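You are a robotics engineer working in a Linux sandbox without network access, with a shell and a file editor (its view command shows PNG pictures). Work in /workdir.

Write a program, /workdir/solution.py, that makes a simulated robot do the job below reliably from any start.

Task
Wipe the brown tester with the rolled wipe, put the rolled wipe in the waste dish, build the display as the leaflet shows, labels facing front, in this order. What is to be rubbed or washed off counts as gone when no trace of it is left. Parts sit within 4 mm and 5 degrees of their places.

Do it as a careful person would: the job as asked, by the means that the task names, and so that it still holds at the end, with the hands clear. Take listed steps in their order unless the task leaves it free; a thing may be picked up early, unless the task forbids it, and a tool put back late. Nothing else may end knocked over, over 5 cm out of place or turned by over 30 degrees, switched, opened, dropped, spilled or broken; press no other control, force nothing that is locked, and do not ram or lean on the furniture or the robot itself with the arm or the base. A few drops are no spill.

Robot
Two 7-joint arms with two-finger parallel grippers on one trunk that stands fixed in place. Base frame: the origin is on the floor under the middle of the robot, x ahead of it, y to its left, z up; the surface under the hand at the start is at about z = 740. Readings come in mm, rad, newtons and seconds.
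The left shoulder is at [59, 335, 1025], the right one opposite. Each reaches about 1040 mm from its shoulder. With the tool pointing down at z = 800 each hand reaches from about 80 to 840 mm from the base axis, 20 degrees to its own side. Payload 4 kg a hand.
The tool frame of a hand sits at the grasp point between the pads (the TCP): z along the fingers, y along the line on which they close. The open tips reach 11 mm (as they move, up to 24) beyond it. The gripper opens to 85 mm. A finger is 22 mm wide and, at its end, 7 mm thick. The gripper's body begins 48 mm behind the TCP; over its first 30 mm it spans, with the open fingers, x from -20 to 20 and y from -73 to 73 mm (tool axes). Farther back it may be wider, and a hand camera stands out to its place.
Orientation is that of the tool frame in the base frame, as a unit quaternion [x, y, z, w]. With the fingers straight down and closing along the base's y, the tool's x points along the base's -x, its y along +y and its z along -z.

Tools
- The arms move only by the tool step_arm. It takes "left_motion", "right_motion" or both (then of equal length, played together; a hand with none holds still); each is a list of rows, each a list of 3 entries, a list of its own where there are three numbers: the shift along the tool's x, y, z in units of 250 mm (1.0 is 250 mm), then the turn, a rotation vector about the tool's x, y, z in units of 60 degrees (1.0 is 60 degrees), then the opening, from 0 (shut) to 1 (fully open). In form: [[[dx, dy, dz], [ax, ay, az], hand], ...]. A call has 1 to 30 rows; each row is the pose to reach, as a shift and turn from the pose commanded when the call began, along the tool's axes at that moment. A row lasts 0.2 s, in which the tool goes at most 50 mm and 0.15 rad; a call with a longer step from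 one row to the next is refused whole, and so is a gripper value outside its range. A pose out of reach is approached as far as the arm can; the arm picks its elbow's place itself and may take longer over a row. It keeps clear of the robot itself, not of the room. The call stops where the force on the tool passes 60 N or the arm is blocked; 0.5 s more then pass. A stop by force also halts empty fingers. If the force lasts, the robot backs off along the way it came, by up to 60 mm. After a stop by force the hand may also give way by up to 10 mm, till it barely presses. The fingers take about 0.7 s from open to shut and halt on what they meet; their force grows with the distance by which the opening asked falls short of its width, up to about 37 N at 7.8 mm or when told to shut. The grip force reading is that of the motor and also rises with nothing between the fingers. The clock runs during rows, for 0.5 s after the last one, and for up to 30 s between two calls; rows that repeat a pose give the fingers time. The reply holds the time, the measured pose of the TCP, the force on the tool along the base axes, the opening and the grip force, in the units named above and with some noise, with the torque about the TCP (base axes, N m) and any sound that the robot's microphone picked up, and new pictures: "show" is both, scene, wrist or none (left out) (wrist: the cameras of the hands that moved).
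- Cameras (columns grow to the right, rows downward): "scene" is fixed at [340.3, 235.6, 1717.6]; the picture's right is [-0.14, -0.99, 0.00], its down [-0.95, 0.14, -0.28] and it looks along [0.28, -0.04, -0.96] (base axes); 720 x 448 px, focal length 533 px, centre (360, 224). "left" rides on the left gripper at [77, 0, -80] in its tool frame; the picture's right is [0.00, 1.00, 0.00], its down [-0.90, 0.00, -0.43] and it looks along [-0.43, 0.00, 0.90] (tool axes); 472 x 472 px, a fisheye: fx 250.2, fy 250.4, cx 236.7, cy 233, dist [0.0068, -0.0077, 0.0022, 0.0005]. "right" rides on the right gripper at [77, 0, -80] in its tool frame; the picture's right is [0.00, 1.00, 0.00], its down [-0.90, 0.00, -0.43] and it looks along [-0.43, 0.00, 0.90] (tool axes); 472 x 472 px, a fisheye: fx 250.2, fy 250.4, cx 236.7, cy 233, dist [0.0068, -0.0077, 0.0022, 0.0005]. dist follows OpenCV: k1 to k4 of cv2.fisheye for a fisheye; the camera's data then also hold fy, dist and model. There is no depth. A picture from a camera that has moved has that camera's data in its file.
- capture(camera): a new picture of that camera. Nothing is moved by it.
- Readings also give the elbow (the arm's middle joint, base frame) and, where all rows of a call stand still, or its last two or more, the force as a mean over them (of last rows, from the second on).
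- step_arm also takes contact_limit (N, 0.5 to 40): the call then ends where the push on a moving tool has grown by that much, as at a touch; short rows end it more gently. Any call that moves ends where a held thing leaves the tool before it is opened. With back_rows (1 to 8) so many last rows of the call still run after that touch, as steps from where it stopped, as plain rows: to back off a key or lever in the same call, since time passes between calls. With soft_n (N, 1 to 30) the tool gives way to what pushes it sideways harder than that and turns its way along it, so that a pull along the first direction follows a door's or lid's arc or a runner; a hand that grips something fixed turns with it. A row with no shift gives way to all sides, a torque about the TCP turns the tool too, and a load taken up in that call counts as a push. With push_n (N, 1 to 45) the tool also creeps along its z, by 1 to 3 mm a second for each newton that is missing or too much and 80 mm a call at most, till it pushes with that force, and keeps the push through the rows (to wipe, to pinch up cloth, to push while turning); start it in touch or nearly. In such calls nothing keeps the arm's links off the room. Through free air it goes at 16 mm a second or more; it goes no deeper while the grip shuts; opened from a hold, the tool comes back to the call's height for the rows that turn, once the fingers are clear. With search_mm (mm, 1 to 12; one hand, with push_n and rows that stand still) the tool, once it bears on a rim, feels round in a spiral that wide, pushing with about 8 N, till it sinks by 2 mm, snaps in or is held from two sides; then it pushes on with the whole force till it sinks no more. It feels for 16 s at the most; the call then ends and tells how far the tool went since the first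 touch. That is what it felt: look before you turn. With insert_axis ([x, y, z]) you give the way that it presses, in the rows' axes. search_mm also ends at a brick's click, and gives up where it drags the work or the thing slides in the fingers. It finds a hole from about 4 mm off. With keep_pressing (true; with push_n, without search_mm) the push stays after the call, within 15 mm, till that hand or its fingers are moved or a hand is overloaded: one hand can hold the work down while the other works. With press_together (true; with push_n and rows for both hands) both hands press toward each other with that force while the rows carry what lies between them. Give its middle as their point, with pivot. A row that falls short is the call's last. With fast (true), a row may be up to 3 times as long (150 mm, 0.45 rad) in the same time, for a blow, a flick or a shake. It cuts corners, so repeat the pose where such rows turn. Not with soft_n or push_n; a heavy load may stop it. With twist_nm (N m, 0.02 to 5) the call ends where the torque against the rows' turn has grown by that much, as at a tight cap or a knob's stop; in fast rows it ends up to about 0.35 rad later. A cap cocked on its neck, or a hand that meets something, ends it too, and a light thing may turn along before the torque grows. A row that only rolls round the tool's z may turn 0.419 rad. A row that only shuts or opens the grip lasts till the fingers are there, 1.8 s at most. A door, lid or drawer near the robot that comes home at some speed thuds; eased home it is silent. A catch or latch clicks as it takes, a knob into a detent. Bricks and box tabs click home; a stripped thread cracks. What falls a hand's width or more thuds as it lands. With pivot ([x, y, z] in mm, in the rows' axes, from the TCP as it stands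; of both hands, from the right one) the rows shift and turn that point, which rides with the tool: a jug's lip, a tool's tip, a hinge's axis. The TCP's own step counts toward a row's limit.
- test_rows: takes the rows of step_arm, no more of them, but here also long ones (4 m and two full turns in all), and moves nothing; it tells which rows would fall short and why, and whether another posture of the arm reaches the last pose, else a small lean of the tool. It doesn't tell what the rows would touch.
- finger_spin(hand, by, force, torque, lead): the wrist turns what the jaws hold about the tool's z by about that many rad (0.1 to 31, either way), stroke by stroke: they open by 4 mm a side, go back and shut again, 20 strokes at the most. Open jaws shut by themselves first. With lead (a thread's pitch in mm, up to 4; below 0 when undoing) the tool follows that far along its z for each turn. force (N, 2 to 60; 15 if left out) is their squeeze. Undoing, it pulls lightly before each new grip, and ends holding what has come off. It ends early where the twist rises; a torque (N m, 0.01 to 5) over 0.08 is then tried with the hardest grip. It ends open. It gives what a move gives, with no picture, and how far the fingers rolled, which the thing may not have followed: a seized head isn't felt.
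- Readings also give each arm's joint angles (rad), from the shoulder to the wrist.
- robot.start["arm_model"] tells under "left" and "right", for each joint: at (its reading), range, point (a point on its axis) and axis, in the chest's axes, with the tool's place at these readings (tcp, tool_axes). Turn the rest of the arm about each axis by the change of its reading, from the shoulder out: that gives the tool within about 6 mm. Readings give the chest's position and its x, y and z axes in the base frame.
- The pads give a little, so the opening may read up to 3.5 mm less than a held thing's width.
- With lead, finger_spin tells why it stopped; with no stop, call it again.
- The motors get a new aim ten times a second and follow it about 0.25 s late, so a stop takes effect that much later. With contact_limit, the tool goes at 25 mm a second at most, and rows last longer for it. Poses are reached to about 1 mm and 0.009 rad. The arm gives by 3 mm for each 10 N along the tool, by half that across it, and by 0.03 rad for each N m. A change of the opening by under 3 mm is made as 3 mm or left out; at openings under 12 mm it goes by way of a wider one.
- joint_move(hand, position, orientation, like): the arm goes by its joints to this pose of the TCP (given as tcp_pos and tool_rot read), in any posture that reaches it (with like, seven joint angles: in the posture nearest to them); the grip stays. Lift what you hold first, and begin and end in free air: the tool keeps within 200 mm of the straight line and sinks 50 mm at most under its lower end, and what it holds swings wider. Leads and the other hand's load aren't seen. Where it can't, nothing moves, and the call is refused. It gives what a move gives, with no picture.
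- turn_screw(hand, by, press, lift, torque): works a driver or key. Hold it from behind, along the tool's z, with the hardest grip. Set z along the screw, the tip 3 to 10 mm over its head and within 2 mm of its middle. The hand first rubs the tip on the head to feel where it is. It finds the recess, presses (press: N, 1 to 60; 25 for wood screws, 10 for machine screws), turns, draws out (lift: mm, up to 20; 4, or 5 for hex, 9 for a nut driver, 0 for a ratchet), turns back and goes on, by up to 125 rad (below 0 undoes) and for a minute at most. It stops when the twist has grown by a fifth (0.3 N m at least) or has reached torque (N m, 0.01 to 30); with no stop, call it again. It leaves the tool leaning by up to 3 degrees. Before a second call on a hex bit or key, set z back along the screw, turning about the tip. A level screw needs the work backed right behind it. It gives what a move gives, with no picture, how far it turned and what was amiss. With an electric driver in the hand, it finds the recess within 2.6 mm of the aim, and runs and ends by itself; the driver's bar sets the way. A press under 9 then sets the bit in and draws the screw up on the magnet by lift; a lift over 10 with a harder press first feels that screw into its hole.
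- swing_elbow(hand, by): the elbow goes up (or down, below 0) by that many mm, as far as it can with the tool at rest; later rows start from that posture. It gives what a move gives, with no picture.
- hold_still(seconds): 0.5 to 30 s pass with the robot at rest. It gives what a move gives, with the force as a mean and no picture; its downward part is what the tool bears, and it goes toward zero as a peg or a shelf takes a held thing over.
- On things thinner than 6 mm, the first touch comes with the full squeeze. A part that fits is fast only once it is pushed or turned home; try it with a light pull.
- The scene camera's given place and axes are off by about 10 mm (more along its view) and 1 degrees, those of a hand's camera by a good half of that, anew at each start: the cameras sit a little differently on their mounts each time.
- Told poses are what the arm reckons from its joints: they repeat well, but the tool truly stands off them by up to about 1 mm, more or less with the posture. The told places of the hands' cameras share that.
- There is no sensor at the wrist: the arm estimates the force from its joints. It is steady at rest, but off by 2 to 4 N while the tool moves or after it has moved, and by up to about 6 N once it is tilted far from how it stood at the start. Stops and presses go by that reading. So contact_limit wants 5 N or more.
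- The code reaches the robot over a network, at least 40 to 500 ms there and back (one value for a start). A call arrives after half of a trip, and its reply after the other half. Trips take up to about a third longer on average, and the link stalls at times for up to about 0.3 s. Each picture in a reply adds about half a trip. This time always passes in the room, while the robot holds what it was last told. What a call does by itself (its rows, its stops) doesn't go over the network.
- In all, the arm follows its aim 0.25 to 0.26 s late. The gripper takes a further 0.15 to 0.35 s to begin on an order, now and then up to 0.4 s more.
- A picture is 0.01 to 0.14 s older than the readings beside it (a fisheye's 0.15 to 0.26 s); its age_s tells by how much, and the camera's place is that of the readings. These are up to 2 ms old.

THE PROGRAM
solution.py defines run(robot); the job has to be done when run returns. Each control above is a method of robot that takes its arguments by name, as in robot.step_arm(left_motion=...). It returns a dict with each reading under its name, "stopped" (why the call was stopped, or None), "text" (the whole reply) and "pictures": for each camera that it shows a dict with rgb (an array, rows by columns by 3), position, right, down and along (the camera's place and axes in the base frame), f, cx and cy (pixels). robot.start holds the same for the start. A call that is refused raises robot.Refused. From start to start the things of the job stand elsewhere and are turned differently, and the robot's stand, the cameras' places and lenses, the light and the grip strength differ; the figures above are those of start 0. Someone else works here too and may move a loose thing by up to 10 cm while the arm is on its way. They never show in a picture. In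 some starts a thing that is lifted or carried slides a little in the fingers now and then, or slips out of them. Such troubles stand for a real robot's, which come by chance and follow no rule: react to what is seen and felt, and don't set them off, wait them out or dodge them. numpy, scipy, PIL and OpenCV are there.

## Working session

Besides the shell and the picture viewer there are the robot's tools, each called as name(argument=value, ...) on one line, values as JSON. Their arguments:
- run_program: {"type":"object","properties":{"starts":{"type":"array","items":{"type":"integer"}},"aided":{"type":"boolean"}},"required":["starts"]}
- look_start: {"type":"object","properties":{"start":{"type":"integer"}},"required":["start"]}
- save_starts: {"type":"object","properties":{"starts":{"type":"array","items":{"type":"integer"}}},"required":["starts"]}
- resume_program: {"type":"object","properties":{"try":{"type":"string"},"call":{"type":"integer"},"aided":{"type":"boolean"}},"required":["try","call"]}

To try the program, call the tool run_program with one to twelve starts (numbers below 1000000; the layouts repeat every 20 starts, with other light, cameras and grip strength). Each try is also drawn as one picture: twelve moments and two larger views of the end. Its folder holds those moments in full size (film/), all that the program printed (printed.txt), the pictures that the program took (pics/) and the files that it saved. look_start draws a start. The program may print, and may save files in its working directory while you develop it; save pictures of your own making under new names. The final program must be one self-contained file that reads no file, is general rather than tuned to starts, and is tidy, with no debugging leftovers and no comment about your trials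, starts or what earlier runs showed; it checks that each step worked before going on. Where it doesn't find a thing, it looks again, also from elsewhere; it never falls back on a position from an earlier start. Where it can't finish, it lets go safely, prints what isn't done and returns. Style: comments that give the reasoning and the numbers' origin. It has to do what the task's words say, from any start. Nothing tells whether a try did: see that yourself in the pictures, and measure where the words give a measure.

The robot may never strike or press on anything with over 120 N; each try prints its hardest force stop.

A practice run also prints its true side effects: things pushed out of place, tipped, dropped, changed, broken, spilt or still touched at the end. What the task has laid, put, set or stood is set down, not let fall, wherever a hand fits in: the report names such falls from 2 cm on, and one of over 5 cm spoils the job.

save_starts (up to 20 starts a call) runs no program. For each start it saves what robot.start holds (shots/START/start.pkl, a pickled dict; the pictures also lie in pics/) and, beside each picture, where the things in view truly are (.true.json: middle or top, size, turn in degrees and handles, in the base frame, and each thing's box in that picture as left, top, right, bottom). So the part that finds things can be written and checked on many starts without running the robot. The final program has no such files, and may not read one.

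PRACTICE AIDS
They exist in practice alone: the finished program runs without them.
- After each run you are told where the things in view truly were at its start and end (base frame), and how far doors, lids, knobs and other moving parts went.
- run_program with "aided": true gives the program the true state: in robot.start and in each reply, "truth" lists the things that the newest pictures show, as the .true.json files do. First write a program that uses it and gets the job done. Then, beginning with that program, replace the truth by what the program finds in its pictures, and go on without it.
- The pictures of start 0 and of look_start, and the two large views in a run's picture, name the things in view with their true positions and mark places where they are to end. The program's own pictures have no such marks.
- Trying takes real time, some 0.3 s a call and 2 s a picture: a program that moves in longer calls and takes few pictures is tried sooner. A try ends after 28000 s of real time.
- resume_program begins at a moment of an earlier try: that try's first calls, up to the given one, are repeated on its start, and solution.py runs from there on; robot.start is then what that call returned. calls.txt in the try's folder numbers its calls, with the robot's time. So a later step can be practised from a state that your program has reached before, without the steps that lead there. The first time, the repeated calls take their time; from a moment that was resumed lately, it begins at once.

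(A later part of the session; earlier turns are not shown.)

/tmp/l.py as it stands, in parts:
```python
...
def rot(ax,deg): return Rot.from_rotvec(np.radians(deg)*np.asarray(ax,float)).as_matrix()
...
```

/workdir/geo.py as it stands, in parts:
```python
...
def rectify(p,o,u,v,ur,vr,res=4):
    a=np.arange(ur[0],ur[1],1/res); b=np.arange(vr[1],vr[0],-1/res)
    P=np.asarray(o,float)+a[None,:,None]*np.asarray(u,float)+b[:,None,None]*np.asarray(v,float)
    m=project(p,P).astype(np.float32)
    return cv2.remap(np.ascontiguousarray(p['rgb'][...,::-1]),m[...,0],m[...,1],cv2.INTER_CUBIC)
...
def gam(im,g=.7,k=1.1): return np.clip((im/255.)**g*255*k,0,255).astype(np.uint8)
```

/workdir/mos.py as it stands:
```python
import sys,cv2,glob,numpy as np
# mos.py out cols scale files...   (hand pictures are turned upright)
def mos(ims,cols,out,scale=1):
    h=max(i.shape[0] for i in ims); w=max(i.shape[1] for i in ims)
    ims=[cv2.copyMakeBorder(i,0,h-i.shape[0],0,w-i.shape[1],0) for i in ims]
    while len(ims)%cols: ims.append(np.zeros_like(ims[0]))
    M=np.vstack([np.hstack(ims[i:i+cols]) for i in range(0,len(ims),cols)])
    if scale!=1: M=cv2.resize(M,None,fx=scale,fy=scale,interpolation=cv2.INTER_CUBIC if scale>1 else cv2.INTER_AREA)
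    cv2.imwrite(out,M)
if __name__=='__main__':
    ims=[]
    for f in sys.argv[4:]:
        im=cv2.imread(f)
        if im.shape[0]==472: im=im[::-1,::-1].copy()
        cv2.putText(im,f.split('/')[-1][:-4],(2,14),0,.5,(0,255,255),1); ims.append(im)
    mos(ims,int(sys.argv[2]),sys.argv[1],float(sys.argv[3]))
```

run_program(starts=[0,20,40,60,80,100,120,140])

```text
start 0: the program ran to its end; ended at 155 s after 52 calls; force stops 0; side effects: none; picture: runs/014_start0/film.png
truly, at the start (base frame, mm): rolled wipe middle [497.0, -156.0, 757.0], its own corners [[496.0, -103.0, 764.0], [491.0, -123.0, 762.0], [506.0, -126.0, 749.0], [508.0, -101.0, 752.0]], 11% lying open; brown tester middle [528.0, -33.0, 801.0], turned 179.0 degrees; display dish top [591.0, 452.0, 752.0], turned -66.0 degrees; side cheek middle [696.0, 582.0, 810.0], turned -66.0 degrees; side cheek middle [689.0, 480.0, 810.0], turned -66.0 degrees; header card middle [757.0, 559.0, 805.0], turned -66.0 degrees; front rail middle [628.0, 502.0, 764.0], turned -66.0 degrees; pink tester middle [681.0, -176.0, 816.0], turned 52.0 degrees; teal tester middle [688.0, -17.0, 816.0], turned -78.0 degrees; orange tester middle [668.0, -102.0, 816.0], turned -85.0 degrees; grey tester middle [572.0, -178.0, 801.0], turned 122.0 degrees; brown tester's flip lid middle [528.0, -32.0, 858.0], turned to -0.0 degrees (shut 0.0, open 150.0); grey tester's flip lid middle [573.0, -177.0, 858.0], turned to -0.0 degrees (shut 0.0, open 150.0); orange tester's flip lid middle [667.0, -102.0, 887.0], turned to -0.0 degrees (shut 0.0, open 150.0); display base middle [625.0, 170.0, 763.0], turned -90.0 degrees; pink tester's flip lid middle [682.0, -177.0, 887.0], turned to -0.0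 degrees (shut 0.0, open 150.0)
truly, at the end (base frame, mm): rolled wipe middle [596.0, 444.0, 763.0], its own corners [[573.0, 491.0, 768.0], [579.0, 472.0, 766.0], [571.0, 469.0, 752.0], [587.0, 499.0, 754.0]], 12% lying open; brown tester middle [514.0, 108.0, 793.0], turned 133.0 degrees; display dish top [591.0, 452.0, 752.0], turned -66.0 degrees; side cheek middle [696.0, 582.0, 810.0], turned -66.0 degrees; side cheek middle [689.0, 480.0, 810.0], turned -66.0 degrees; header card middle [757.0, 559.0, 805.0], turned -66.0 degrees; front rail middle [628.0, 502.0, 764.0], turned -66.0 degrees; pink tester middle [681.0, -176.0, 816.0], turned 52.0 degrees; teal tester middle [688.0, -17.0, 816.0], turned -78.0 degrees; orange tester middle [668.0, -102.0, 816.0], turned -85.0 degrees; grey tester middle [572.0, -178.0, 801.0], turned 122.0 degrees; brown tester's flip lid middle [514.0, 108.0, 850.0], turned to -0.0 degrees (shut 0.0, open 150.0); display base middle [625.0, 170.0, 763.0], turned -90.0 degrees; teal tester's flip lid middle [687.0, -17.0, 887.0], turned to -0.0 degrees (shut 0.0, open 150.0); waste dish middle [591.0, 452.0, 762.0], turned -66.0 degrees; orange tester's flip lid middle [667.0, -102.0, 887.0], turned to -0.0 degrees (shut 0.0, open 150.0)
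truly, parts that move: brown tester's flip lid turns from 0 (shut) to 150 (open) degrees: -0 at the start, -0 to -0 on the way, -0 at the end; grey tester's flip lid turns from 0 (shut) to 150 (open) degrees: -0 at the start, -0 to -0 on the way, -0 at the end; orange tester's flip lid turns from 0 (shut) to 150 (open) degrees: -0 at the start, -0 to -0 on the way, -0 at the end; pink tester's flip lid turns from 0 (shut) to 150 (open) degrees: -0 at the start, -0 to -0 on the way, -0 at the end; teal tester's flip lid turns from 0 (shut) to 150 (open) degrees: -0 at the start, -0 to -0 on the way, -0 at the end
54.8
wipe 4.0
top 54.8 [0.504, 1.023, -0.695, 1.0, 0.604, 1.295, -0.311]
[1.154, 0.66, 0.567, 2.229, 0.485, -0.642, -0.866]
rows 266
rub time 63.800000000000004 3.5 54.5 [1.587, 1.592, 1.84, 2.243, 0.859, -1.623, 2.634]
cloth time 92.69999999999999

start 20: the program ran to its end; ended at 146 s after 51 calls; force stops 0; side effects: none; picture: runs/014_start20/film.png
truly, at the start (base frame, mm): rolled wipe middle [497.0, -156.0, 757.0], its own corners [[495.0, -104.0, 764.0], [491.0, -124.0, 762.0], [506.0, -127.0, 749.0], [508.0, -101.0, 752.0]], 11% lying open; brown tester middle [528.0, -33.0, 801.0], turned 179.0 degrees; display dish top [591.0, 452.0, 752.0], turned -66.0 degrees; side cheek middle [696.0, 581.0, 810.0], turned -66.0 degrees; side cheek middle [689.0, 480.0, 810.0], turned -66.0 degrees; header card middle [757.0, 559.0, 805.0], turned -66.0 degrees; front rail middle [628.0, 502.0, 764.0], turned -66.0 degrees; pink tester middle [681.0, -176.0, 816.0], turned 52.0 degrees; teal tester middle [688.0, -17.0, 816.0], turned -78.0 degrees; orange tester middle [668.0, -103.0, 816.0], turned -85.0 degrees; grey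 tester middle [572.0, -178.0, 801.0], turned 122.0 degrees; brown tester's flip lid middle [528.0, -33.0, 858.0], turned to -0.0 degrees (shut 0.0, open 150.0); grey tester's flip lid middle [572.0, -178.0, 858.0], turned to -0.0 degrees (shut 0.0, open 150.0); orange tester's flip lid middle [667.0, -103.0, 887.0], turned to -0.0 degrees (shut 0.0, open 150.0); pink tester's flip lid middle [682.0, -177.0, 887.0], turned to -0.0 degrees (shut 0.0, open 150.0); teal tester's flip lid middle [687.0, -18.0, 887.0], turned to -0.0 degrees (shut 0.0, open 150.0)
truly, at the end (base frame, mm): rolled wipe middle [590.0, 441.0, 763.0], its own corners [[575.0, 491.0, 771.0], [579.0, 472.0, 768.0], [570.0, 453.0, 765.0], [574.0, 482.0, 753.0]], 13% lying open; brown tester middle [515.0, 116.0, 793.0], turned 135.0 degrees; display dish top [590.0, 452.0, 752.0], turned -66.0 degrees; side cheek middle [696.0, 581.0, 810.0], turned -66.0 degrees; side cheek middle [689.0, 480.0, 810.0], turned -66.0 degrees; header card middle [757.0, 559.0, 805.0], turned -66.0 degrees; front rail middle [628.0, 502.0, 764.0], turned -66.0 degrees; pink tester middle [681.0, -176.0, 816.0], turned 52.0 degrees; teal tester middle [688.0, -17.0, 816.0], turned -78.0 degrees; orange tester middle [668.0, -103.0, 816.0], turned -85.0 degrees; grey tester middle [572.0, -178.0, 801.0], turned 122.0 degrees; brown tester's flip lid middle [515.0, 116.0, 850.0], turned to -0.0 degrees (shut 0.0, open 150.0); display base middle [625.0, 170.0, 763.0], turned -90.0 degrees; teal tester's flip lid middle [687.0, -18.0, 887.0], turned to -0.0 degrees (shut 0.0, open 150.0); waste dish middle [590.0, 452.0, 762.0], turned -66.0 degrees; orange tester's flip lid middle [667.0, -103.0, 887.0], turned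 to -0.0 degrees (shut 0.0, open 150.0)
truly, parts that move: brown tester's flip lid turns from 0 (shut) to 150 (open) degrees: -0 at the start, -0 to -0 on the way, -0 at the end; grey tester's flip lid turns from 0 (shut) to 150 (open) degrees: -0 at the start, -0 to -0 on the way, -0 at the end; orange tester's flip lid turns from 0 (shut) to 150 (open) degrees: -0 at the start, -0 to -0 on the way, -0 at the end; pink tester's flip lid turns from 0 (shut) to 150 (open) degrees: -0 at the start, -0 to -0 on the way, -0 at the end; teal tester's flip lid turns from 0 (shut) to 150 (open) degrees: -0 at the start, -0 to -0 on the way, -0 at the end
54.8
wipe 4.0
top 54.8 [0.515, 1.019, -0.667, 0.993, 0.581, 1.293, -0.298]
[1.164, 0.66, 0.586, 2.227, 0.511, -0.641, -0.888]
rows 220
rub time 52.5 3.6 54.8 [1.595, 1.541, 1.794, 2.243, 0.867, -1.576, 2.683]
cloth time 78.5

start 40: the program ran to its end; ended at 148 s after 60 calls; force stops 0; side effects: none; picture: runs/014_start40/film.png
truly, at the start (base frame, mm): rolled wipe middle [497.0, -156.0, 757.0], its own corners [[495.0, -104.0, 764.0], [491.0, -124.0, 762.0], [506.0, -127.0, 749.0], [508.0, -101.0, 752.0]], 11% lying open; brown tester middle [528.0, -33.0, 801.0], turned 179.0 degrees; display dish top [591.0, 452.0, 752.0], turned -66.0 degrees; side cheek middle [696.0, 581.0, 810.0], turned -66.0 degrees; side cheek middle [689.0, 480.0, 810.0], turned -66.0 degrees; header card middle [757.0, 559.0, 805.0], turned -66.0 degrees; front rail middle [628.0, 502.0, 764.0], turned -66.0 degrees; pink tester middle [681.0, -176.0, 816.0], turned 52.0 degrees; teal tester middle [688.0, -17.0, 816.0], turned -78.0 degrees; orange tester middle [668.0, -103.0, 816.0], turned -85.0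 degrees; grey tester middle [572.0, -178.0, 801.0], turned 122.0 degrees; brown tester's flip lid middle [528.0, -33.0, 858.0], turned to -0.0 degrees (shut 0.0, open 150.0); grey tester's flip lid middle [572.0, -178.0, 858.0], turned to -0.0 degrees (shut 0.0, open 150.0); waste dish middle [591.0, 452.0, 762.0], turned -66.0 degrees; display base middle [625.0, 170.0, 763.0], turned -90.0 degrees; orange tester's flip lid middle [667.0, -103.0, 887.0], turned to -0.0 degrees (shut 0.0, open 150.0)
truly, at the end (base frame, mm): rolled wipe middle [595.0, 444.0, 763.0], its own corners [[572.0, 491.0, 768.0], [578.0, 472.0, 767.0], [566.0, 465.0, 752.0], [585.0, 498.0, 754.0]], 12% lying open; brown tester middle [515.0, 114.0, 793.0], turned 135.0 degrees; side cheek middle [696.0, 581.0, 810.0], turned -66.0 degrees; side cheek middle [689.0, 480.0, 810.0], turned -66.0 degrees; header card middle [757.0, 559.0, 805.0], turned -66.0 degrees; front rail middle [628.0, 502.0, 764.0], turned -66.0 degrees; pink tester middle [681.0, -176.0, 816.0], turned 52.0 degrees; teal tester middle [688.0, -17.0, 816.0], turned -78.0 degrees; orange tester middle [668.0, -103.0, 816.0], turned -85.0 degrees; grey tester middle [572.0, -178.0, 801.0], turned 122.0 degrees; brown tester's flip lid middle [515.0, 114.0, 850.0], turned to -0.0 degrees (shut 0.0, open 150.0); display base middle [625.0, 170.0, 763.0], turned -90.0 degrees; teal tester's flip lid middle [687.0, -18.0, 887.0], turned to -0.0 degrees (shut 0.0, open 150.0); waste dish middle [590.0, 452.0, 762.0], turned -66.0 degrees; orange tester's flip lid middle [667.0, -103.0, 887.0], turned to -0.0 degrees (shut 0.0, open 150.0); parts board middle [661.0, 516.0, 751.0], turned -66.0 degrees
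truly, parts that move: brown tester's flip lid turns from 0 (shut) to 150 (open) degrees: -0 at the start, -0 to -0 on the way, -0 at the end; grey tester's flip lid turns from 0 (shut) to 150 (open) degrees: -0 at the start, -0 to -0 on the way, -0 at the end; orange tester's flip lid turns from 0 (shut) to 150 (open) degrees: -0 at the start, -0 to -0 on the way, -0 at the end; pink tester's flip lid turns from 0 (shut) to 150 (open) degrees: -0 at the start, -0 to -0 on the way, -0 at the end; teal tester's flip lid turns from 0 (shut) to 150 (open) degrees: -0 at the start, -0 to -0 on the way, -0 at the end
54.9
wipe 3.8
side 51.4
lid [1.8, -1.8, 1.4] [-2.6, 0.5, 2.8] 3.5
top 54.9 [0.51, 1.019, -0.675, 0.998, 0.585, 1.29, -0.304]
[1.171, 0.663, 0.592, 2.231, 0.503, -0.651, -0.887]
rows 174
rub time 40.599999999999994 3.5 54.9 [1.574, 1.635, 1.881, 2.243, 0.841, -1.67, 2.594]
cloth time 96.5

start 60: the program ran to its end; ended at 151 s after 59 calls; force stops 0; side effects: none; picture: runs/014_start60/film.png
truly, at the start (base frame, mm): rolled wipe middle [497.0, -156.0, 757.0], its own corners [[496.0, -103.0, 764.0], [491.0, -123.0, 762.0], [506.0, -126.0, 749.0], [508.0, -101.0, 752.0]], 11% lying open; brown tester middle [528.0, -33.0, 801.0], turned 179.0 degrees; display dish top [591.0, 452.0, 752.0], turned -66.0 degrees; side cheek middle [696.0, 582.0, 810.0], turned -66.0 degrees; side cheek middle [689.0, 480.0, 810.0], turned -66.0 degrees; header card middle [757.0, 559.0, 805.0], turned -66.0 degrees; front rail middle [628.0, 502.0, 764.0], turned -66.0 degrees; pink tester middle [681.0, -176.0, 816.0], turned 52.0 degrees; teal tester middle [688.0, -17.0, 816.0], turned -78.0 degrees; orange tester middle [668.0, -102.0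, 816.0], turned -85.0 degrees; grey tester middle [572.0, -178.0, 801.0], turned 122.0 degrees
truly, at the end (base frame, mm): rolled wipe middle [596.0, 444.0, 763.0], its own corners [[574.0, 491.0, 770.0], [579.0, 472.0, 768.0], [569.0, 467.0, 752.0], [587.0, 498.0, 756.0]], 12% lying open; brown tester middle [520.0, 119.0, 793.0], turned 135.0 degrees; display dish top [590.0, 452.0, 752.0], turned -66.0 degrees; side cheek middle [696.0, 582.0, 810.0], turned -66.0 degrees; side cheek middle [689.0, 480.0, 810.0], turned -66.0 degrees; header card middle [757.0, 559.0, 805.0], turned -66.0 degrees; front rail middle [628.0, 502.0, 764.0], turned -66.0 degrees; pink tester middle [681.0, -176.0, 816.0], turned 52.0 degrees; teal tester middle [688.0, -17.0, 816.0], turned -78.0 degrees; orange tester middle [668.0, -102.0, 816.0], turned -85.0 degrees; grey tester middle [572.0, -178.0, 801.0], turned 122.0 degrees; brown tester's flip lid middle [520.0, 119.0, 850.0], turned to -0.0 degrees (shut 0.0, open 150.0); display base middle [625.0, 170.0, 763.0], turned -90.0 degrees; teal tester's flip lid middle [687.0, -17.0, 887.0], turned to -0.0 degrees (shut 0.0, open 150.0); waste dish middle [590.0, 452.0, 762.0], turned -66.0 degrees; orange tester's flip lid middle [667.0, -102.0, 887.0], turned to -0.0 degrees (shut 0.0, open 150.0)
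truly, parts that move: brown tester's flip lid turns from 0 (shut) to 150 (open) degrees: -0 at the start, -0 to -0 on the way, -0 at the end; orange tester's flip lid turns from 0 (shut) to 150 (open) degrees: -0 at the start, -0 to -0 on the way, -0 at the end; teal tester's flip lid turns from 0 (shut) to 150 (open) degrees: -0 at the start, -0 to -0 on the way, -0 at the end; grey tester's flip lid turns from 0 (shut) to 150 (open) degrees: -0 at the start, -0 to -0 on the way, -0 at the end; pink tester's flip lid turns from 0 (shut) to 150 (open) degrees: -0 at the start, -0 to -0 on the way, -0 at the end
54.7
wipe 4.0
side 51.7
lid [3.2, -1.5, 3.2] [-2.3, 0.1, -2.7] 3.6
top 54.7 [0.51, 1.019, -0.672, 0.997, 0.579, 1.292, -0.295]
[1.155, 0.656, 0.576, 2.225, 0.51, -0.641, -0.885]
rows 142
rub time 33.60000000000001 3.6 54.7 [1.583, 1.595, 1.845, 2.243, 0.857, -1.634, 2.628]
cloth time 88.60000000000001

start 80: the program ran to its end; ended at 191 s after 63 calls; force stops 0; side effects: none; picture: runs/014_start80/film.png
truly, at the start (base frame, mm): rolled wipe middle [497.0, -156.0, 757.0], its own corners [[495.0, -104.0, 764.0], [491.0, -124.0, 762.0], [506.0, -127.0, 749.0], [508.0, -101.0, 752.0]], 11% lying open; brown tester middle [528.0, -33.0, 801.0], turned 179.0 degrees; display dish top [591.0, 452.0, 752.0], turned -66.0 degrees; side cheek middle [696.0, 581.0, 810.0], turned -66.0 degrees; side cheek middle [689.0, 480.0, 810.0], turned -66.0 degrees; header card middle [757.0, 559.0, 805.0], turned -66.0 degrees; front rail middle [628.0, 502.0, 764.0], turned -66.0 degrees; pink tester middle [681.0, -176.0, 816.0], turned 52.0 degrees; teal tester middle [688.0, -17.0, 816.0], turned -78.0 degrees; orange tester middle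 [668.0, -103.0, 816.0], turned -85.0 degrees; grey tester middle [572.0, -178.0, 801.0], turned 122.0 degrees; display base middle [625.0, 170.0, 763.0], turned -90.0 degrees; waste dish middle [591.0, 452.0, 762.0], turned -66.0 degrees; brown tester's flip lid middle [528.0, -33.0, 858.0], turned to -0.0 degrees (shut 0.0, open 150.0); teal tester's flip lid middle [687.0, -18.0, 887.0], turned to -0.0 degrees (shut 0.0, open 150.0); parts board middle [661.0, 516.0, 751.0], turned -66.0 degrees
truly, at the end (base frame, mm): rolled wipe middle [591.0, 441.0, 762.0], its own corners [[572.0, 488.0, 768.0], [574.0, 468.0, 767.0], [560.0, 462.0, 754.0], [581.0, 485.0, 753.0]], 13% lying open; brown tester middle [514.0, 113.0, 793.0], turned 134.0 degrees; side cheek middle [696.0, 581.0, 810.0], turned -66.0 degrees; side cheek middle [689.0, 480.0, 810.0], turned -66.0 degrees; header card middle [757.0, 559.0, 805.0], turned -66.0 degrees; front rail middle [628.0, 502.0, 764.0], turned -66.0 degrees; pink tester middle [681.0, -176.0, 816.0], turned 52.0 degrees; teal tester middle [688.0, -17.0, 816.0], turned -78.0 degrees; orange tester middle [668.0, -103.0, 816.0], turned -85.0 degrees; grey tester middle [572.0, -178.0, 801.0], turned 122.0 degrees; brown tester's flip lid middle [514.0, 113.0, 850.0], turned to -0.0 degrees (shut 0.0, open 150.0); display base middle [625.0, 170.0, 763.0], turned -90.0 degrees; teal tester's flip lid middle [687.0, -18.0, 887.0], turned to -0.0 degrees (shut 0.0, open 150.0); waste dish middle [591.0, 452.0, 762.0], turned -66.0 degrees; orange tester's flip lid middle [667.0, -103.0, 887.0], turned to -0.0 degrees (shut 0.0, open 150.0); parts board middle [661.0, 516.0, 751.0], turned -66.0 degrees
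truly, parts that move: brown tester's flip lid turns from 0 (shut) to 150 (open) degrees: -0 at the start, -0 to -0 on the way, -0 at the end; teal tester's flip lid turns from 0 (shut) to 150 (open) degrees: -0 at the start, -0 to -0 on the way, -0 at the end; orange tester's flip lid turns from 0 (shut) to 150 (open) degrees: -0 at the start, -0 to -0 on the way, -0 at the end; grey tester's flip lid turns from 0 (shut) to 150 (open) degrees: -0 at the start, -0 to -0 on the way, -0 at the end; pink tester's flip lid turns from 0 (shut) to 150 (open) degrees: -0 at the start, -0 to -0 on the way, -0 at the end
54.7
wipe 3.8
side 51.5
lid [1.5, 0.3, 1.9] [-0.1, -0.8, -2.9] 3.5
top 54.7 [0.508, 1.023, -0.682, 0.995, 0.593, 1.295, -0.307]
[1.161, 0.661, 0.583, 2.231, 0.508, -0.651, -0.887]
rows 220
rub time 55.499999999999986 3.5 54.7 [1.595, 1.539, 1.796, 2.239, 0.873, -1.574, 2.683]
cloth time 122.6

start 100: the program ran to its end; ended at 165 s after 60 calls; force stops 0; side effects: none; picture: runs/014_start100/film.png
truly, at the start (base frame, mm): rolled wipe middle [497.0, -156.0, 757.0], its own corners [[495.0, -104.0, 764.0], [491.0, -124.0, 762.0], [506.0, -127.0, 749.0], [508.0, -101.0, 752.0]], 11% lying open; brown tester middle [528.0, -33.0, 801.0], turned 179.0 degrees; display dish top [591.0, 452.0, 752.0], turned -66.0 degrees; side cheek middle [696.0, 581.0, 810.0], turned -66.0 degrees; side cheek middle [689.0, 480.0, 810.0], turned -66.0 degrees; header card middle [757.0, 559.0, 805.0], turned -66.0 degrees; front rail middle [628.0, 502.0, 764.0], turned -66.0 degrees; pink tester middle [681.0, -176.0, 816.0], turned 52.0 degrees; teal tester middle [688.0, -17.0, 816.0], turned -78.0 degrees; orange tester middle [668.0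, -103.0, 816.0], turned -85.0 degrees; grey tester middle [572.0, -178.0, 801.0], turned 122.0 degrees; waste dish middle [591.0, 452.0, 762.0], turned -66.0 degrees; brown tester's flip lid middle [528.0, -33.0, 858.0], turned to -0.0 degrees (shut 0.0, open 150.0); grey tester's flip lid middle [572.0, -178.0, 858.0], turned to -0.0 degrees (shut 0.0, open 150.0); parts board middle [661.0, 516.0, 751.0], turned -66.0 degrees; display base middle [625.0, 170.0, 763.0], turned -90.0 degrees
truly, at the end (base frame, mm): rolled wipe middle [587.0, 438.0, 758.0], its own corners [[558.0, 481.0, 764.0], [564.0, 463.0, 757.0], [586.0, 474.0, 754.0], [582.0, 496.0, 761.0]], 18% lying open; brown tester middle [532.0, -31.0, 801.0], turned 178.0 degrees; display dish top [591.0, 452.0, 752.0], turned -66.0 degrees; side cheek middle [696.0, 581.0, 810.0], turned -66.0 degrees; side cheek middle [689.0, 480.0, 810.0], turned -66.0 degrees; header card middle [757.0, 559.0, 805.0], turned -66.0 degrees; front rail middle [628.0, 502.0, 764.0], turned -66.0 degrees; pink tester middle [681.0, -176.0, 816.0], turned 52.0 degrees; teal tester middle [688.0, -17.0, 816.0], turned -78.0 degrees; orange tester middle [668.0, -103.0, 816.0], turned -85.0 degrees; grey tester middle [572.0, -178.0, 801.0], turned 122.0 degrees; brown tester's flip lid middle [532.0, -30.0, 858.0], turned to -0.0 degrees (shut 0.0, open 150.0); display base middle [625.0, 170.0, 763.0], turned -90.0 degrees; teal tester's flip lid middle [687.0, -18.0, 887.0], turned to -0.0 degrees (shut 0.0, open 150.0); waste dish middle [591.0, 452.0, 762.0], turned -66.0 degrees; orange tester's flip lid middle [667.0, -103.0, 887.0], turned to -0.0 degrees (shut 0.0, open 150.0)
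truly, parts that move: brown tester's flip lid turns from 0 (shut) to 150 (open) degrees: -0 at the start, -0 to -0 on the way, -0 at the end; grey tester's flip lid turns from 0 (shut) to 150 (open) degrees: -0 at the start, -0 to -0 on the way, -0 at the end; orange tester's flip lid turns from 0 (shut) to 150 (open) degrees: -0 at the start, -0 to -0 on the way, -0 at the end; teal tester's flip lid turns from 0 (shut) to 150 (open) degrees: -0 at the start, -0 to -0 on the way, -0 at the end; pink tester's flip lid turns from 0 (shut) to 150 (open) degrees: -0 at the start, -0 to -0 on the way, -0 at the end
54.9
! right stopped in row 4 (right hand): the held thing left the tool; the commanded pose is now the measured 
wipe 3.9
side 0.0
lid [2.5, 1.7, 1.4] [-1.0, -1.0, -0.1] 3.6
top 0.0 [0.513, 1.016, -0.667, 1.0, 0.583, 1.286, -0.3]
[1.157, 0.656, 0.574, 2.227, 0.499, -0.639, -0.871]
rows 174
rub time 40.499999999999986 3.6 0.0 [1.573, 1.632, 1.878, 2.243, 0.845, -1.672, 2.599]
cloth time 98.0

start 120: the program ran to its end; ended at 163 s after 61 calls; force stops 0; side effects: none; picture: runs/014_start120/film.png
truly, at the start (base frame, mm): rolled wipe middle [497.0, -156.0, 757.0], its own corners [[496.0, -103.0, 764.0], [491.0, -123.0, 762.0], [506.0, -126.0, 749.0], [508.0, -101.0, 752.0]], 11% lying open; brown tester middle [528.0, -33.0, 801.0], turned 179.0 degrees; display dish top [591.0, 452.0, 752.0], turned -66.0 degrees; side cheek middle [696.0, 582.0, 810.0], turned -66.0 degrees; side cheek middle [689.0, 480.0, 810.0], turned -66.0 degrees; header card middle [757.0, 559.0, 805.0], turned -66.0 degrees; front rail middle [628.0, 502.0, 764.0], turned -66.0 degrees; pink tester middle [681.0, -176.0, 816.0], turned 52.0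 degrees; teal tester middle [688.0, -17.0, 816.0], turned -78.0 degrees; orange tester middle [668.0, -102.0, 816.0], turned -85.0 degrees; grey tester middle [572.0, -178.0, 801.0], turned 122.0 degrees; grey tester's flip lid middle [573.0, -177.0, 858.0], turned to -0.0 degrees (shut 0.0, open 150.0); brown tester's flip lid middle [528.0, -32.0, 858.0], turned to -0.0 degrees (shut 0.0, open 150.0); orange tester's flip lid middle [667.0, -102.0, 887.0], turned to -0.0 degrees (shut 0.0, open 150.0); pink tester's flip lid middle [682.0, -177.0, 887.0], turned to -0.0 degrees (shut 0.0, open 150.0); teal tester's flip lid middle [687.0, -17.0, 887.0], turned to -0.0 degrees (shut 0.0, open 150.0)
truly, at the end (base frame, mm): rolled wipe middle [595.0, 443.0, 763.0], its own corners [[572.0, 490.0, 768.0], [578.0, 471.0, 766.0], [569.0, 465.0, 754.0], [587.0, 498.0, 756.0]], 13% lying open; brown tester middle [513.0, 114.0, 793.0], turned 134.0 degrees; display dish top [590.0, 452.0, 752.0], turned -66.0 degrees; side cheek middle [696.0, 582.0, 810.0], turned -66.0 degrees; side cheek middle [689.0, 480.0, 810.0], turned -66.0 degrees; header card middle [757.0, 559.0, 805.0], turned -66.0 degrees; front rail middle [628.0, 502.0, 764.0], turned -66.0 degrees; pink tester middle [681.0, -176.0, 816.0], turned 52.0 degrees; teal tester middle [688.0, -17.0, 816.0], turned -78.0 degrees; orange tester middle [668.0, -102.0, 816.0], turned -85.0 degrees; grey tester middle [572.0, -178.0, 801.0], turned 122.0 degrees; brown tester's flip lid middle [514.0, 114.0, 850.0], turned to -0.0 degrees (shut 0.0, open 150.0); display base middle [625.0, 170.0, 763.0], turned -90.0 degrees; teal tester's flip lid middle [687.0, -17.0, 887.0], turned to -0.0 degrees (shut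 0.0, open 150.0); waste dish middle [590.0, 452.0, 762.0], turned -66.0 degrees; orange tester's flip lid middle [667.0, -102.0, 887.0], turned to -0.0 degrees (shut 0.0, open 150.0)
truly, parts that move: grey tester's flip lid turns from 0 (shut) to 150 (open) degrees: -0 at the start, -0 to -0 on the way, -0 at the end; brown tester's flip lid turns from 0 (shut) to 150 (open) degrees: -0 at the start, -0 to -0 on the way, -0 at the end; orange tester's flip lid turns from 0 (shut) to 150 (open) degrees: -0 at the start, -0 to -0 on the way, -0 at the end; pink tester's flip lid turns from 0 (shut) to 150 (open) degrees: -0 at the start, -0 to -0 on the way, -0 at the end; teal tester's flip lid turns from 0 (shut) to 150 (open) degrees: -0 at the start, -0 to -0 on the way, -0 at the end
54.7
wipe 4.1
side 51.7
lid [2.0, -2.4, 3.8] [-2.7, -0.2, 0.1] 3.6
top 54.7 [0.506, 1.021, -0.684, 0.998, 0.593, 1.293, -0.304]
[1.161, 0.658, 0.581, 2.229, 0.504, -0.646, -0.881]
rows 174
rub time 40.29999999999998 3.6 54.7 [1.576, 1.635, 1.88, 2.244, 0.841, -1.669, 2.595]
cloth time 101.6

start 140: the program ran to its end; ended at 162 s after 63 calls; force stops 0; side effects: none; picture: runs/014_start140/film.png
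truly, at the start (base frame, mm): rolled wipe middle [497.0, -156.0, 757.0], its own corners [[495.0, -104.0, 764.0], [491.0, -124.0, 762.0], [506.0, -127.0, 749.0], [508.0, -101.0, 752.0]], 11% lying open; brown tester middle [528.0, -33.0, 801.0], turned 179.0 degrees; display dish top [591.0, 452.0, 752.0], turned -66.0 degrees; side cheek middle [696.0, 581.0, 810.0], turned -66.0 degrees; side cheek middle [689.0, 480.0, 810.0], turned -66.0 degrees; header card middle [757.0, 559.0, 805.0], turned -66.0 degrees; front rail middle [628.0, 502.0, 764.0], turned -66.0 degrees; pink tester middle [681.0, -176.0, 816.0], turned 52.0 degrees; teal tester middle [688.0, -17.0, 816.0], turned -78.0 degrees; orange tester middle [668.0, -103.0, 816.0], turned -85.0 degrees; grey tester middle [572.0, -178.0, 801.0], turned 122.0 degrees; brown tester's flip lid middle [528.0, -33.0, 858.0], turned to -0.0 degrees (shut 0.0, open 150.0); grey tester's flip lid middle [572.0, -178.0, 858.0], turned to -0.0 degrees (shut 0.0, open 150.0); orange tester's flip lid middle [667.0, -103.0, 887.0], turned to -0.0 degrees (shut 0.0, open 150.0); pink tester's flip lid middle [682.0, -177.0, 887.0], turned to -0.0 degrees (shut 0.0, open 150.0); teal tester's flip lid middle [687.0, -18.0, 887.0], turned to -0.0 degrees (shut 0.0, open 150.0)
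truly, at the end (base frame, mm): rolled wipe middle [595.0, 444.0, 762.0], its own corners [[570.0, 488.0, 771.0], [576.0, 470.0, 768.0], [581.0, 473.0, 753.0], [586.0, 500.0, 756.0]], 13% lying open; brown tester middle [524.0, 128.0, 793.0], turned 135.0 degrees; display dish top [591.0, 452.0, 752.0], turned -66.0 degrees; side cheek middle [696.0, 581.0, 810.0], turned -66.0 degrees; side cheek middle [689.0, 480.0, 810.0], turned -66.0 degrees; header card middle [757.0, 559.0, 805.0], turned -66.0 degrees; front rail middle [628.0, 502.0, 764.0], turned -66.0 degrees; pink tester middle [681.0, -176.0, 816.0], turned 52.0 degrees; teal tester middle [688.0, -17.0, 816.0], turned -78.0 degrees; orange tester middle [668.0, -103.0, 816.0], turned -85.0 degrees; grey tester middle [572.0, -178.0, 801.0], turned 122.0 degrees; brown tester's flip lid middle [525.0, 128.0, 850.0], turned to -0.0 degrees (shut 0.0, open 150.0); display base middle [625.0, 170.0, 763.0], turned -90.0 degrees; teal tester's flip lid middle [687.0, -18.0, 887.0], turned to -0.0 degrees (shut 0.0, open 150.0); waste dish middle [591.0, 452.0, 762.0], turned -66.0 degrees; orange tester's flip lid middle [667.0, -103.0, 887.0], turned to -0.0 degrees (shut 0.0, open 150.0)
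truly, parts that move: brown tester's flip lid turns from 0 (shut) to 150 (open) degrees: -0 at the start, -0 to -0 on the way, -0 at the end; grey tester's flip lid turns from 0 (shut) to 150 (open) degrees: -0 at the start, -0 to -0 on the way, -0 at the end; orange tester's flip lid turns from 0 (shut) to 150 (open) degrees: -0 at the start, -0 to -0 on the way, -0 at the end; pink tester's flip lid turns from 0 (shut) to 150 (open) degrees: -0 at the start, -0 to -0 on the way, -0 at the end; teal tester's flip lid turns from 0 (shut) to 150 (open) degrees: -0 at the start, -0 to -0 on the way, -0 at the end
54.8
wipe 4.3
side 51.6
lid [-1.2, -0.2, 2.7] [1.0, -1.8, 0.2] 4.0
top 54.8 [0.51, 1.023, -0.684, 0.997, 0.597, 1.297, -0.311]
[1.15, 0.656, 0.571, 2.227, 0.51, -0.642, -0.883]
rows 220
rub time 52.7 4.0 54.8 [1.593, 1.541, 1.794, 2.243, 0.869, -1.578, 2.684]
cloth time 111.7
```

```bash
cd /workdir; cat > /tmp/c.py <<'E'
import sys; sys.path.insert(0,'/workdir')
from geo import *; from mos import mos
exec(open('/tmp/l.py').read())
T=rot(Z,-45)@rot(X,50); a2=T@Z; foot=np.array([540,130,800.])
ims=[]
for s in sys.argv[2:]:
    P=pickle.load(open(f'runs/{sys.argv[1]}_start{s}/pics.pkl','rb'))
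    for p in P[-9:-2]:
        u=np.cross(a2,p['position']-foot); u/=np.linalg.norm(u)
        ims.append(gam(rectify(p,foot,u,a2,(-55,55),(-20,130),2.1),.8))
mos(ims,7,'v/c.png')
E
python /tmp/c.py 014 0 20 40 60; cp v/c.png v/c1.png;  python /tmp/c.py 014 80 120 140
```

```text
(no output)
```

View /workdir/v/c1.png

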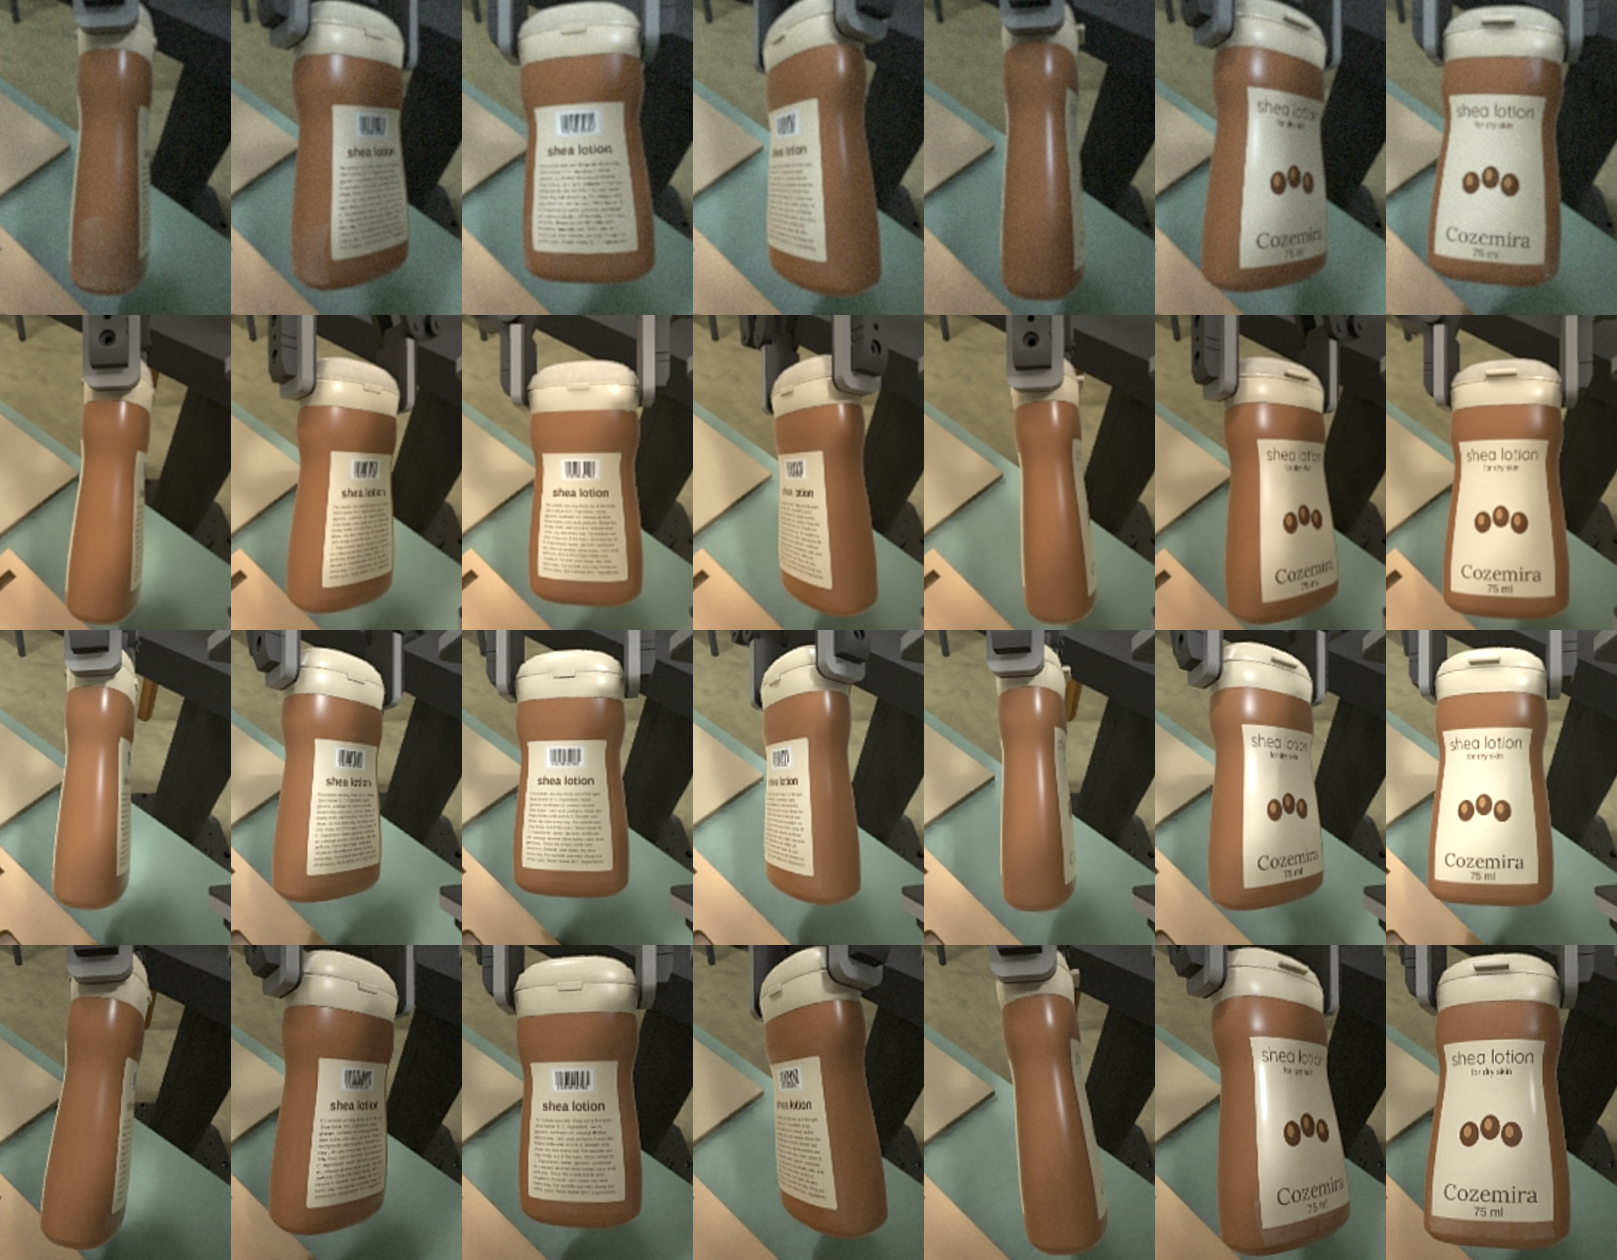

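View /workdir/v/c.png

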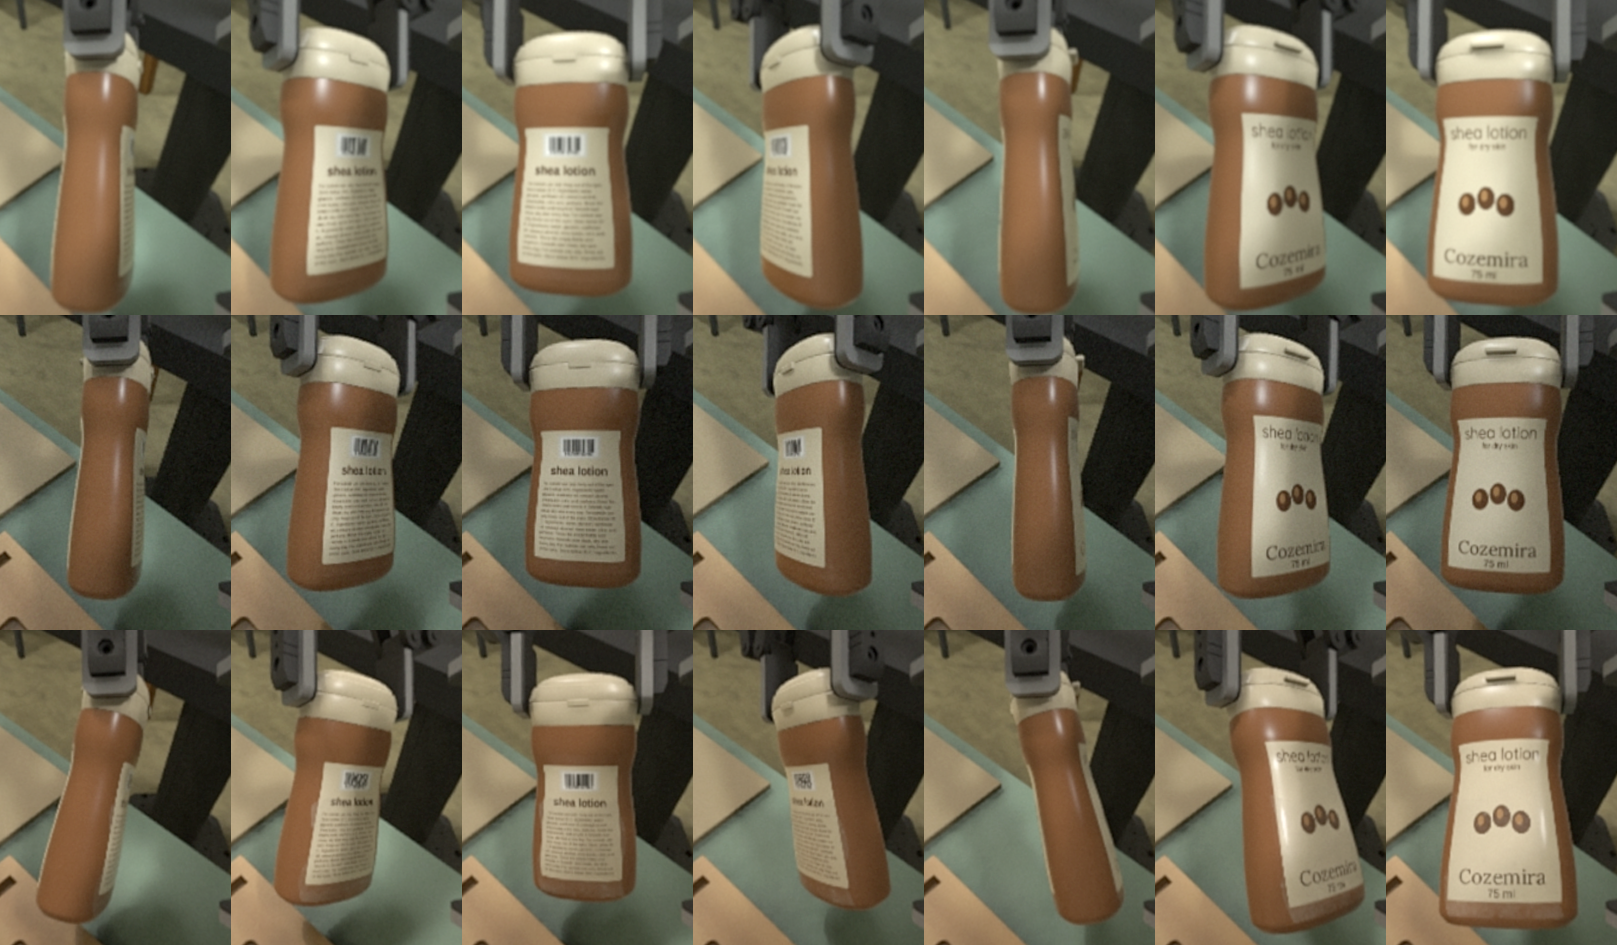

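```bash
cd /workdir && cat > /tmp/c2.py <<'E'
import sys; sys.path.insert(0,'/workdir')
from geo import *; from mos import mos
ims=[]
for s in [0,20,40,60,80,120,140]:
    P=pickle.load(open(f'runs/014_start{s}/pics.pkl','rb'))
    ims.append(cv2.resize(P[-1]['rgb'][::-1,::-1,::-1][150:290,165:305],None,fx=2.8,fy=2.8,interpolation=cv2.INTER_CUBIC))
ims.append(cv2.resize(P[0]['rgb'][::-1,::-1,::-1],(392,392)))
mos(ims,4,'v/c1.png')
E
python /tmp/c2.py
```

```text
(no output)
```

View /workdir/v/c1.png

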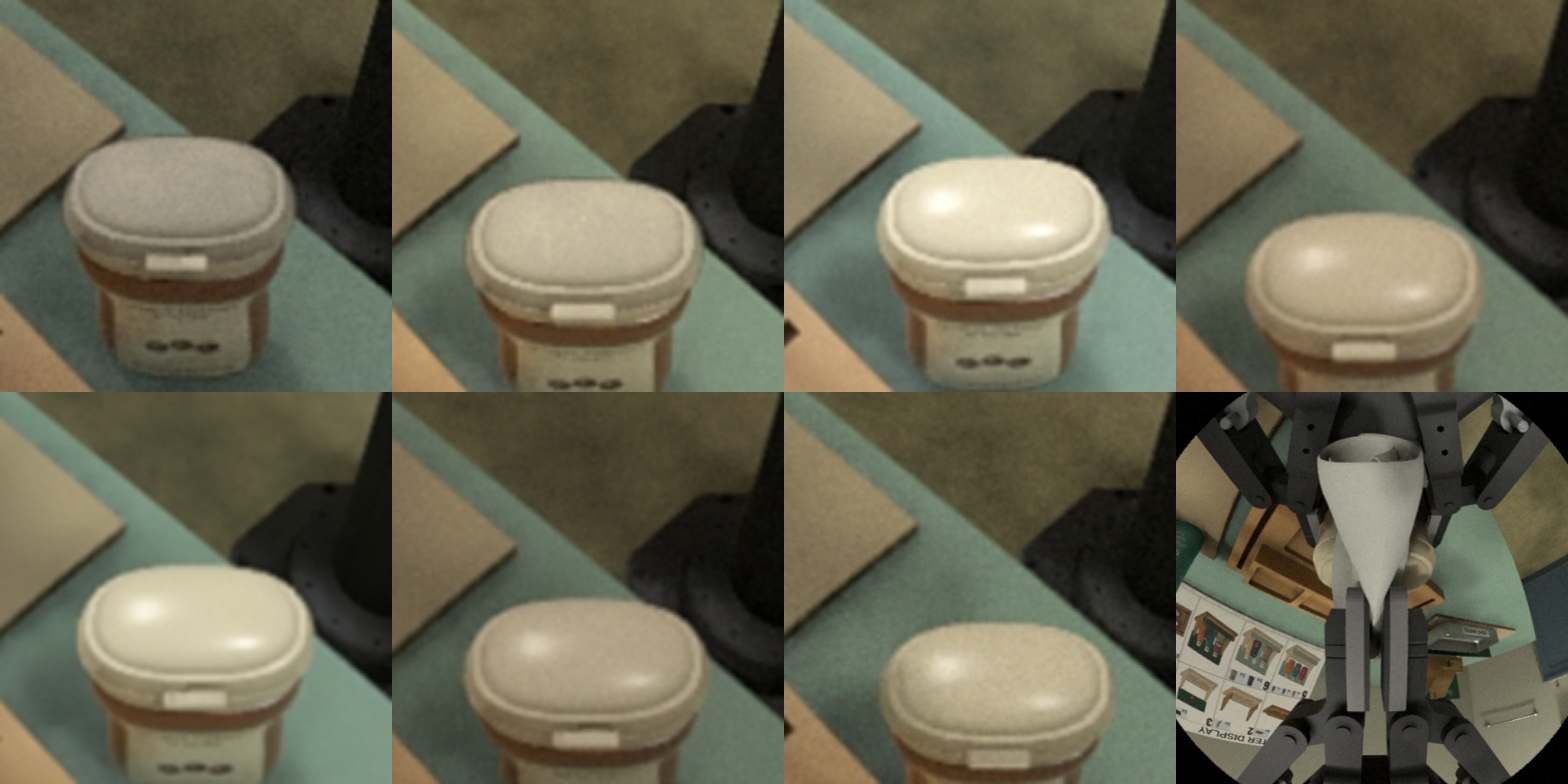

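```bash
cd /workdir && python - <<'E'
import pickle,numpy as np,cv2
from mos import mos
P=pickle.load(open('runs/003_start0/pics.pkl','rb'))
ims=[]
for i,p in enumerate(P):
    print(i,p.get('cam'),p.get('tag'),np.round(p['position']),np.round(p['along'],2),np.round(p['right'],2))
    if p['rgb'].shape[0]==472:
        im=p['rgb'][::-1,::-1,::-1].copy(); cv2.putText(im,str(i),(5,20),0,.7,(0,255,255),2); ims.append(im)
mos(ims,5,'v/c.png',.7)
E
```

```text
0 left leaf [ 650.  149. 1010.] [ 0.91  0.   -0.42] [-0.  1. -0.]
1 left leaf [690. 229. 941.] [ 0.91  0.   -0.41] [-0.  1. -0.]
2 left leaf [689.  69. 942.] [ 0.91 -0.   -0.42] [ 0.  1. -0.]
3 left base [604. 170. 998.] [ 0.09  0.   -1.  ] [-0.01  1.    0.  ]
4 left base [547. 170. 932.] [ 0.43 -0.   -0.9 ] [ 0.  1. -0.]
5 left base [461. 169. 883.] [ 0.82  0.   -0.57] [-0.  1. -0.]
6 left base [551. 270. 922.] [ 0.43 -0.   -0.9 ] [-0.  1. -0.]
7 left base [552.  70. 922.] [ 0.43  0.   -0.9 ] [-0.  1.  0.]
8 left kit [ 606.  411. 1092.] [ 0.22  0.03 -0.98] [-0.22  0.98 -0.02]
9 left kit [ 588.  475. 1035.] [ 0.39  0.17 -0.9 ] [-0.4   0.91 -0.  ]
10 left kit [494. 432. 946.] [ 0.75  0.34 -0.57] [-0.41  0.91  0.  ]
11 right tray [ 542.  -99. 1111.] [ 0.15 -0.   -0.99] [-0.  1. -0.]
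12 right tray [ 426.  -99. 1045.] [ 0.58  0.   -0.81] [0. 1. 0.]
13 right brown [347. -33. 923.] [ 0.83  0.   -0.56] [-0.    1.   -0.01]
14 right brown [ 501. -198.  969.] [ 0.15  0.72 -0.68] [-0.97  0.25  0.05]
15 right brown [527. 137. 940.] [ 0.   -0.77 -0.64] [ 1.    0.01 -0.  ]
16 scene  [ 340.  236. 1718.] [ 0.28 -0.04 -0.96] [-0.14 -0.99  0.  ]
```

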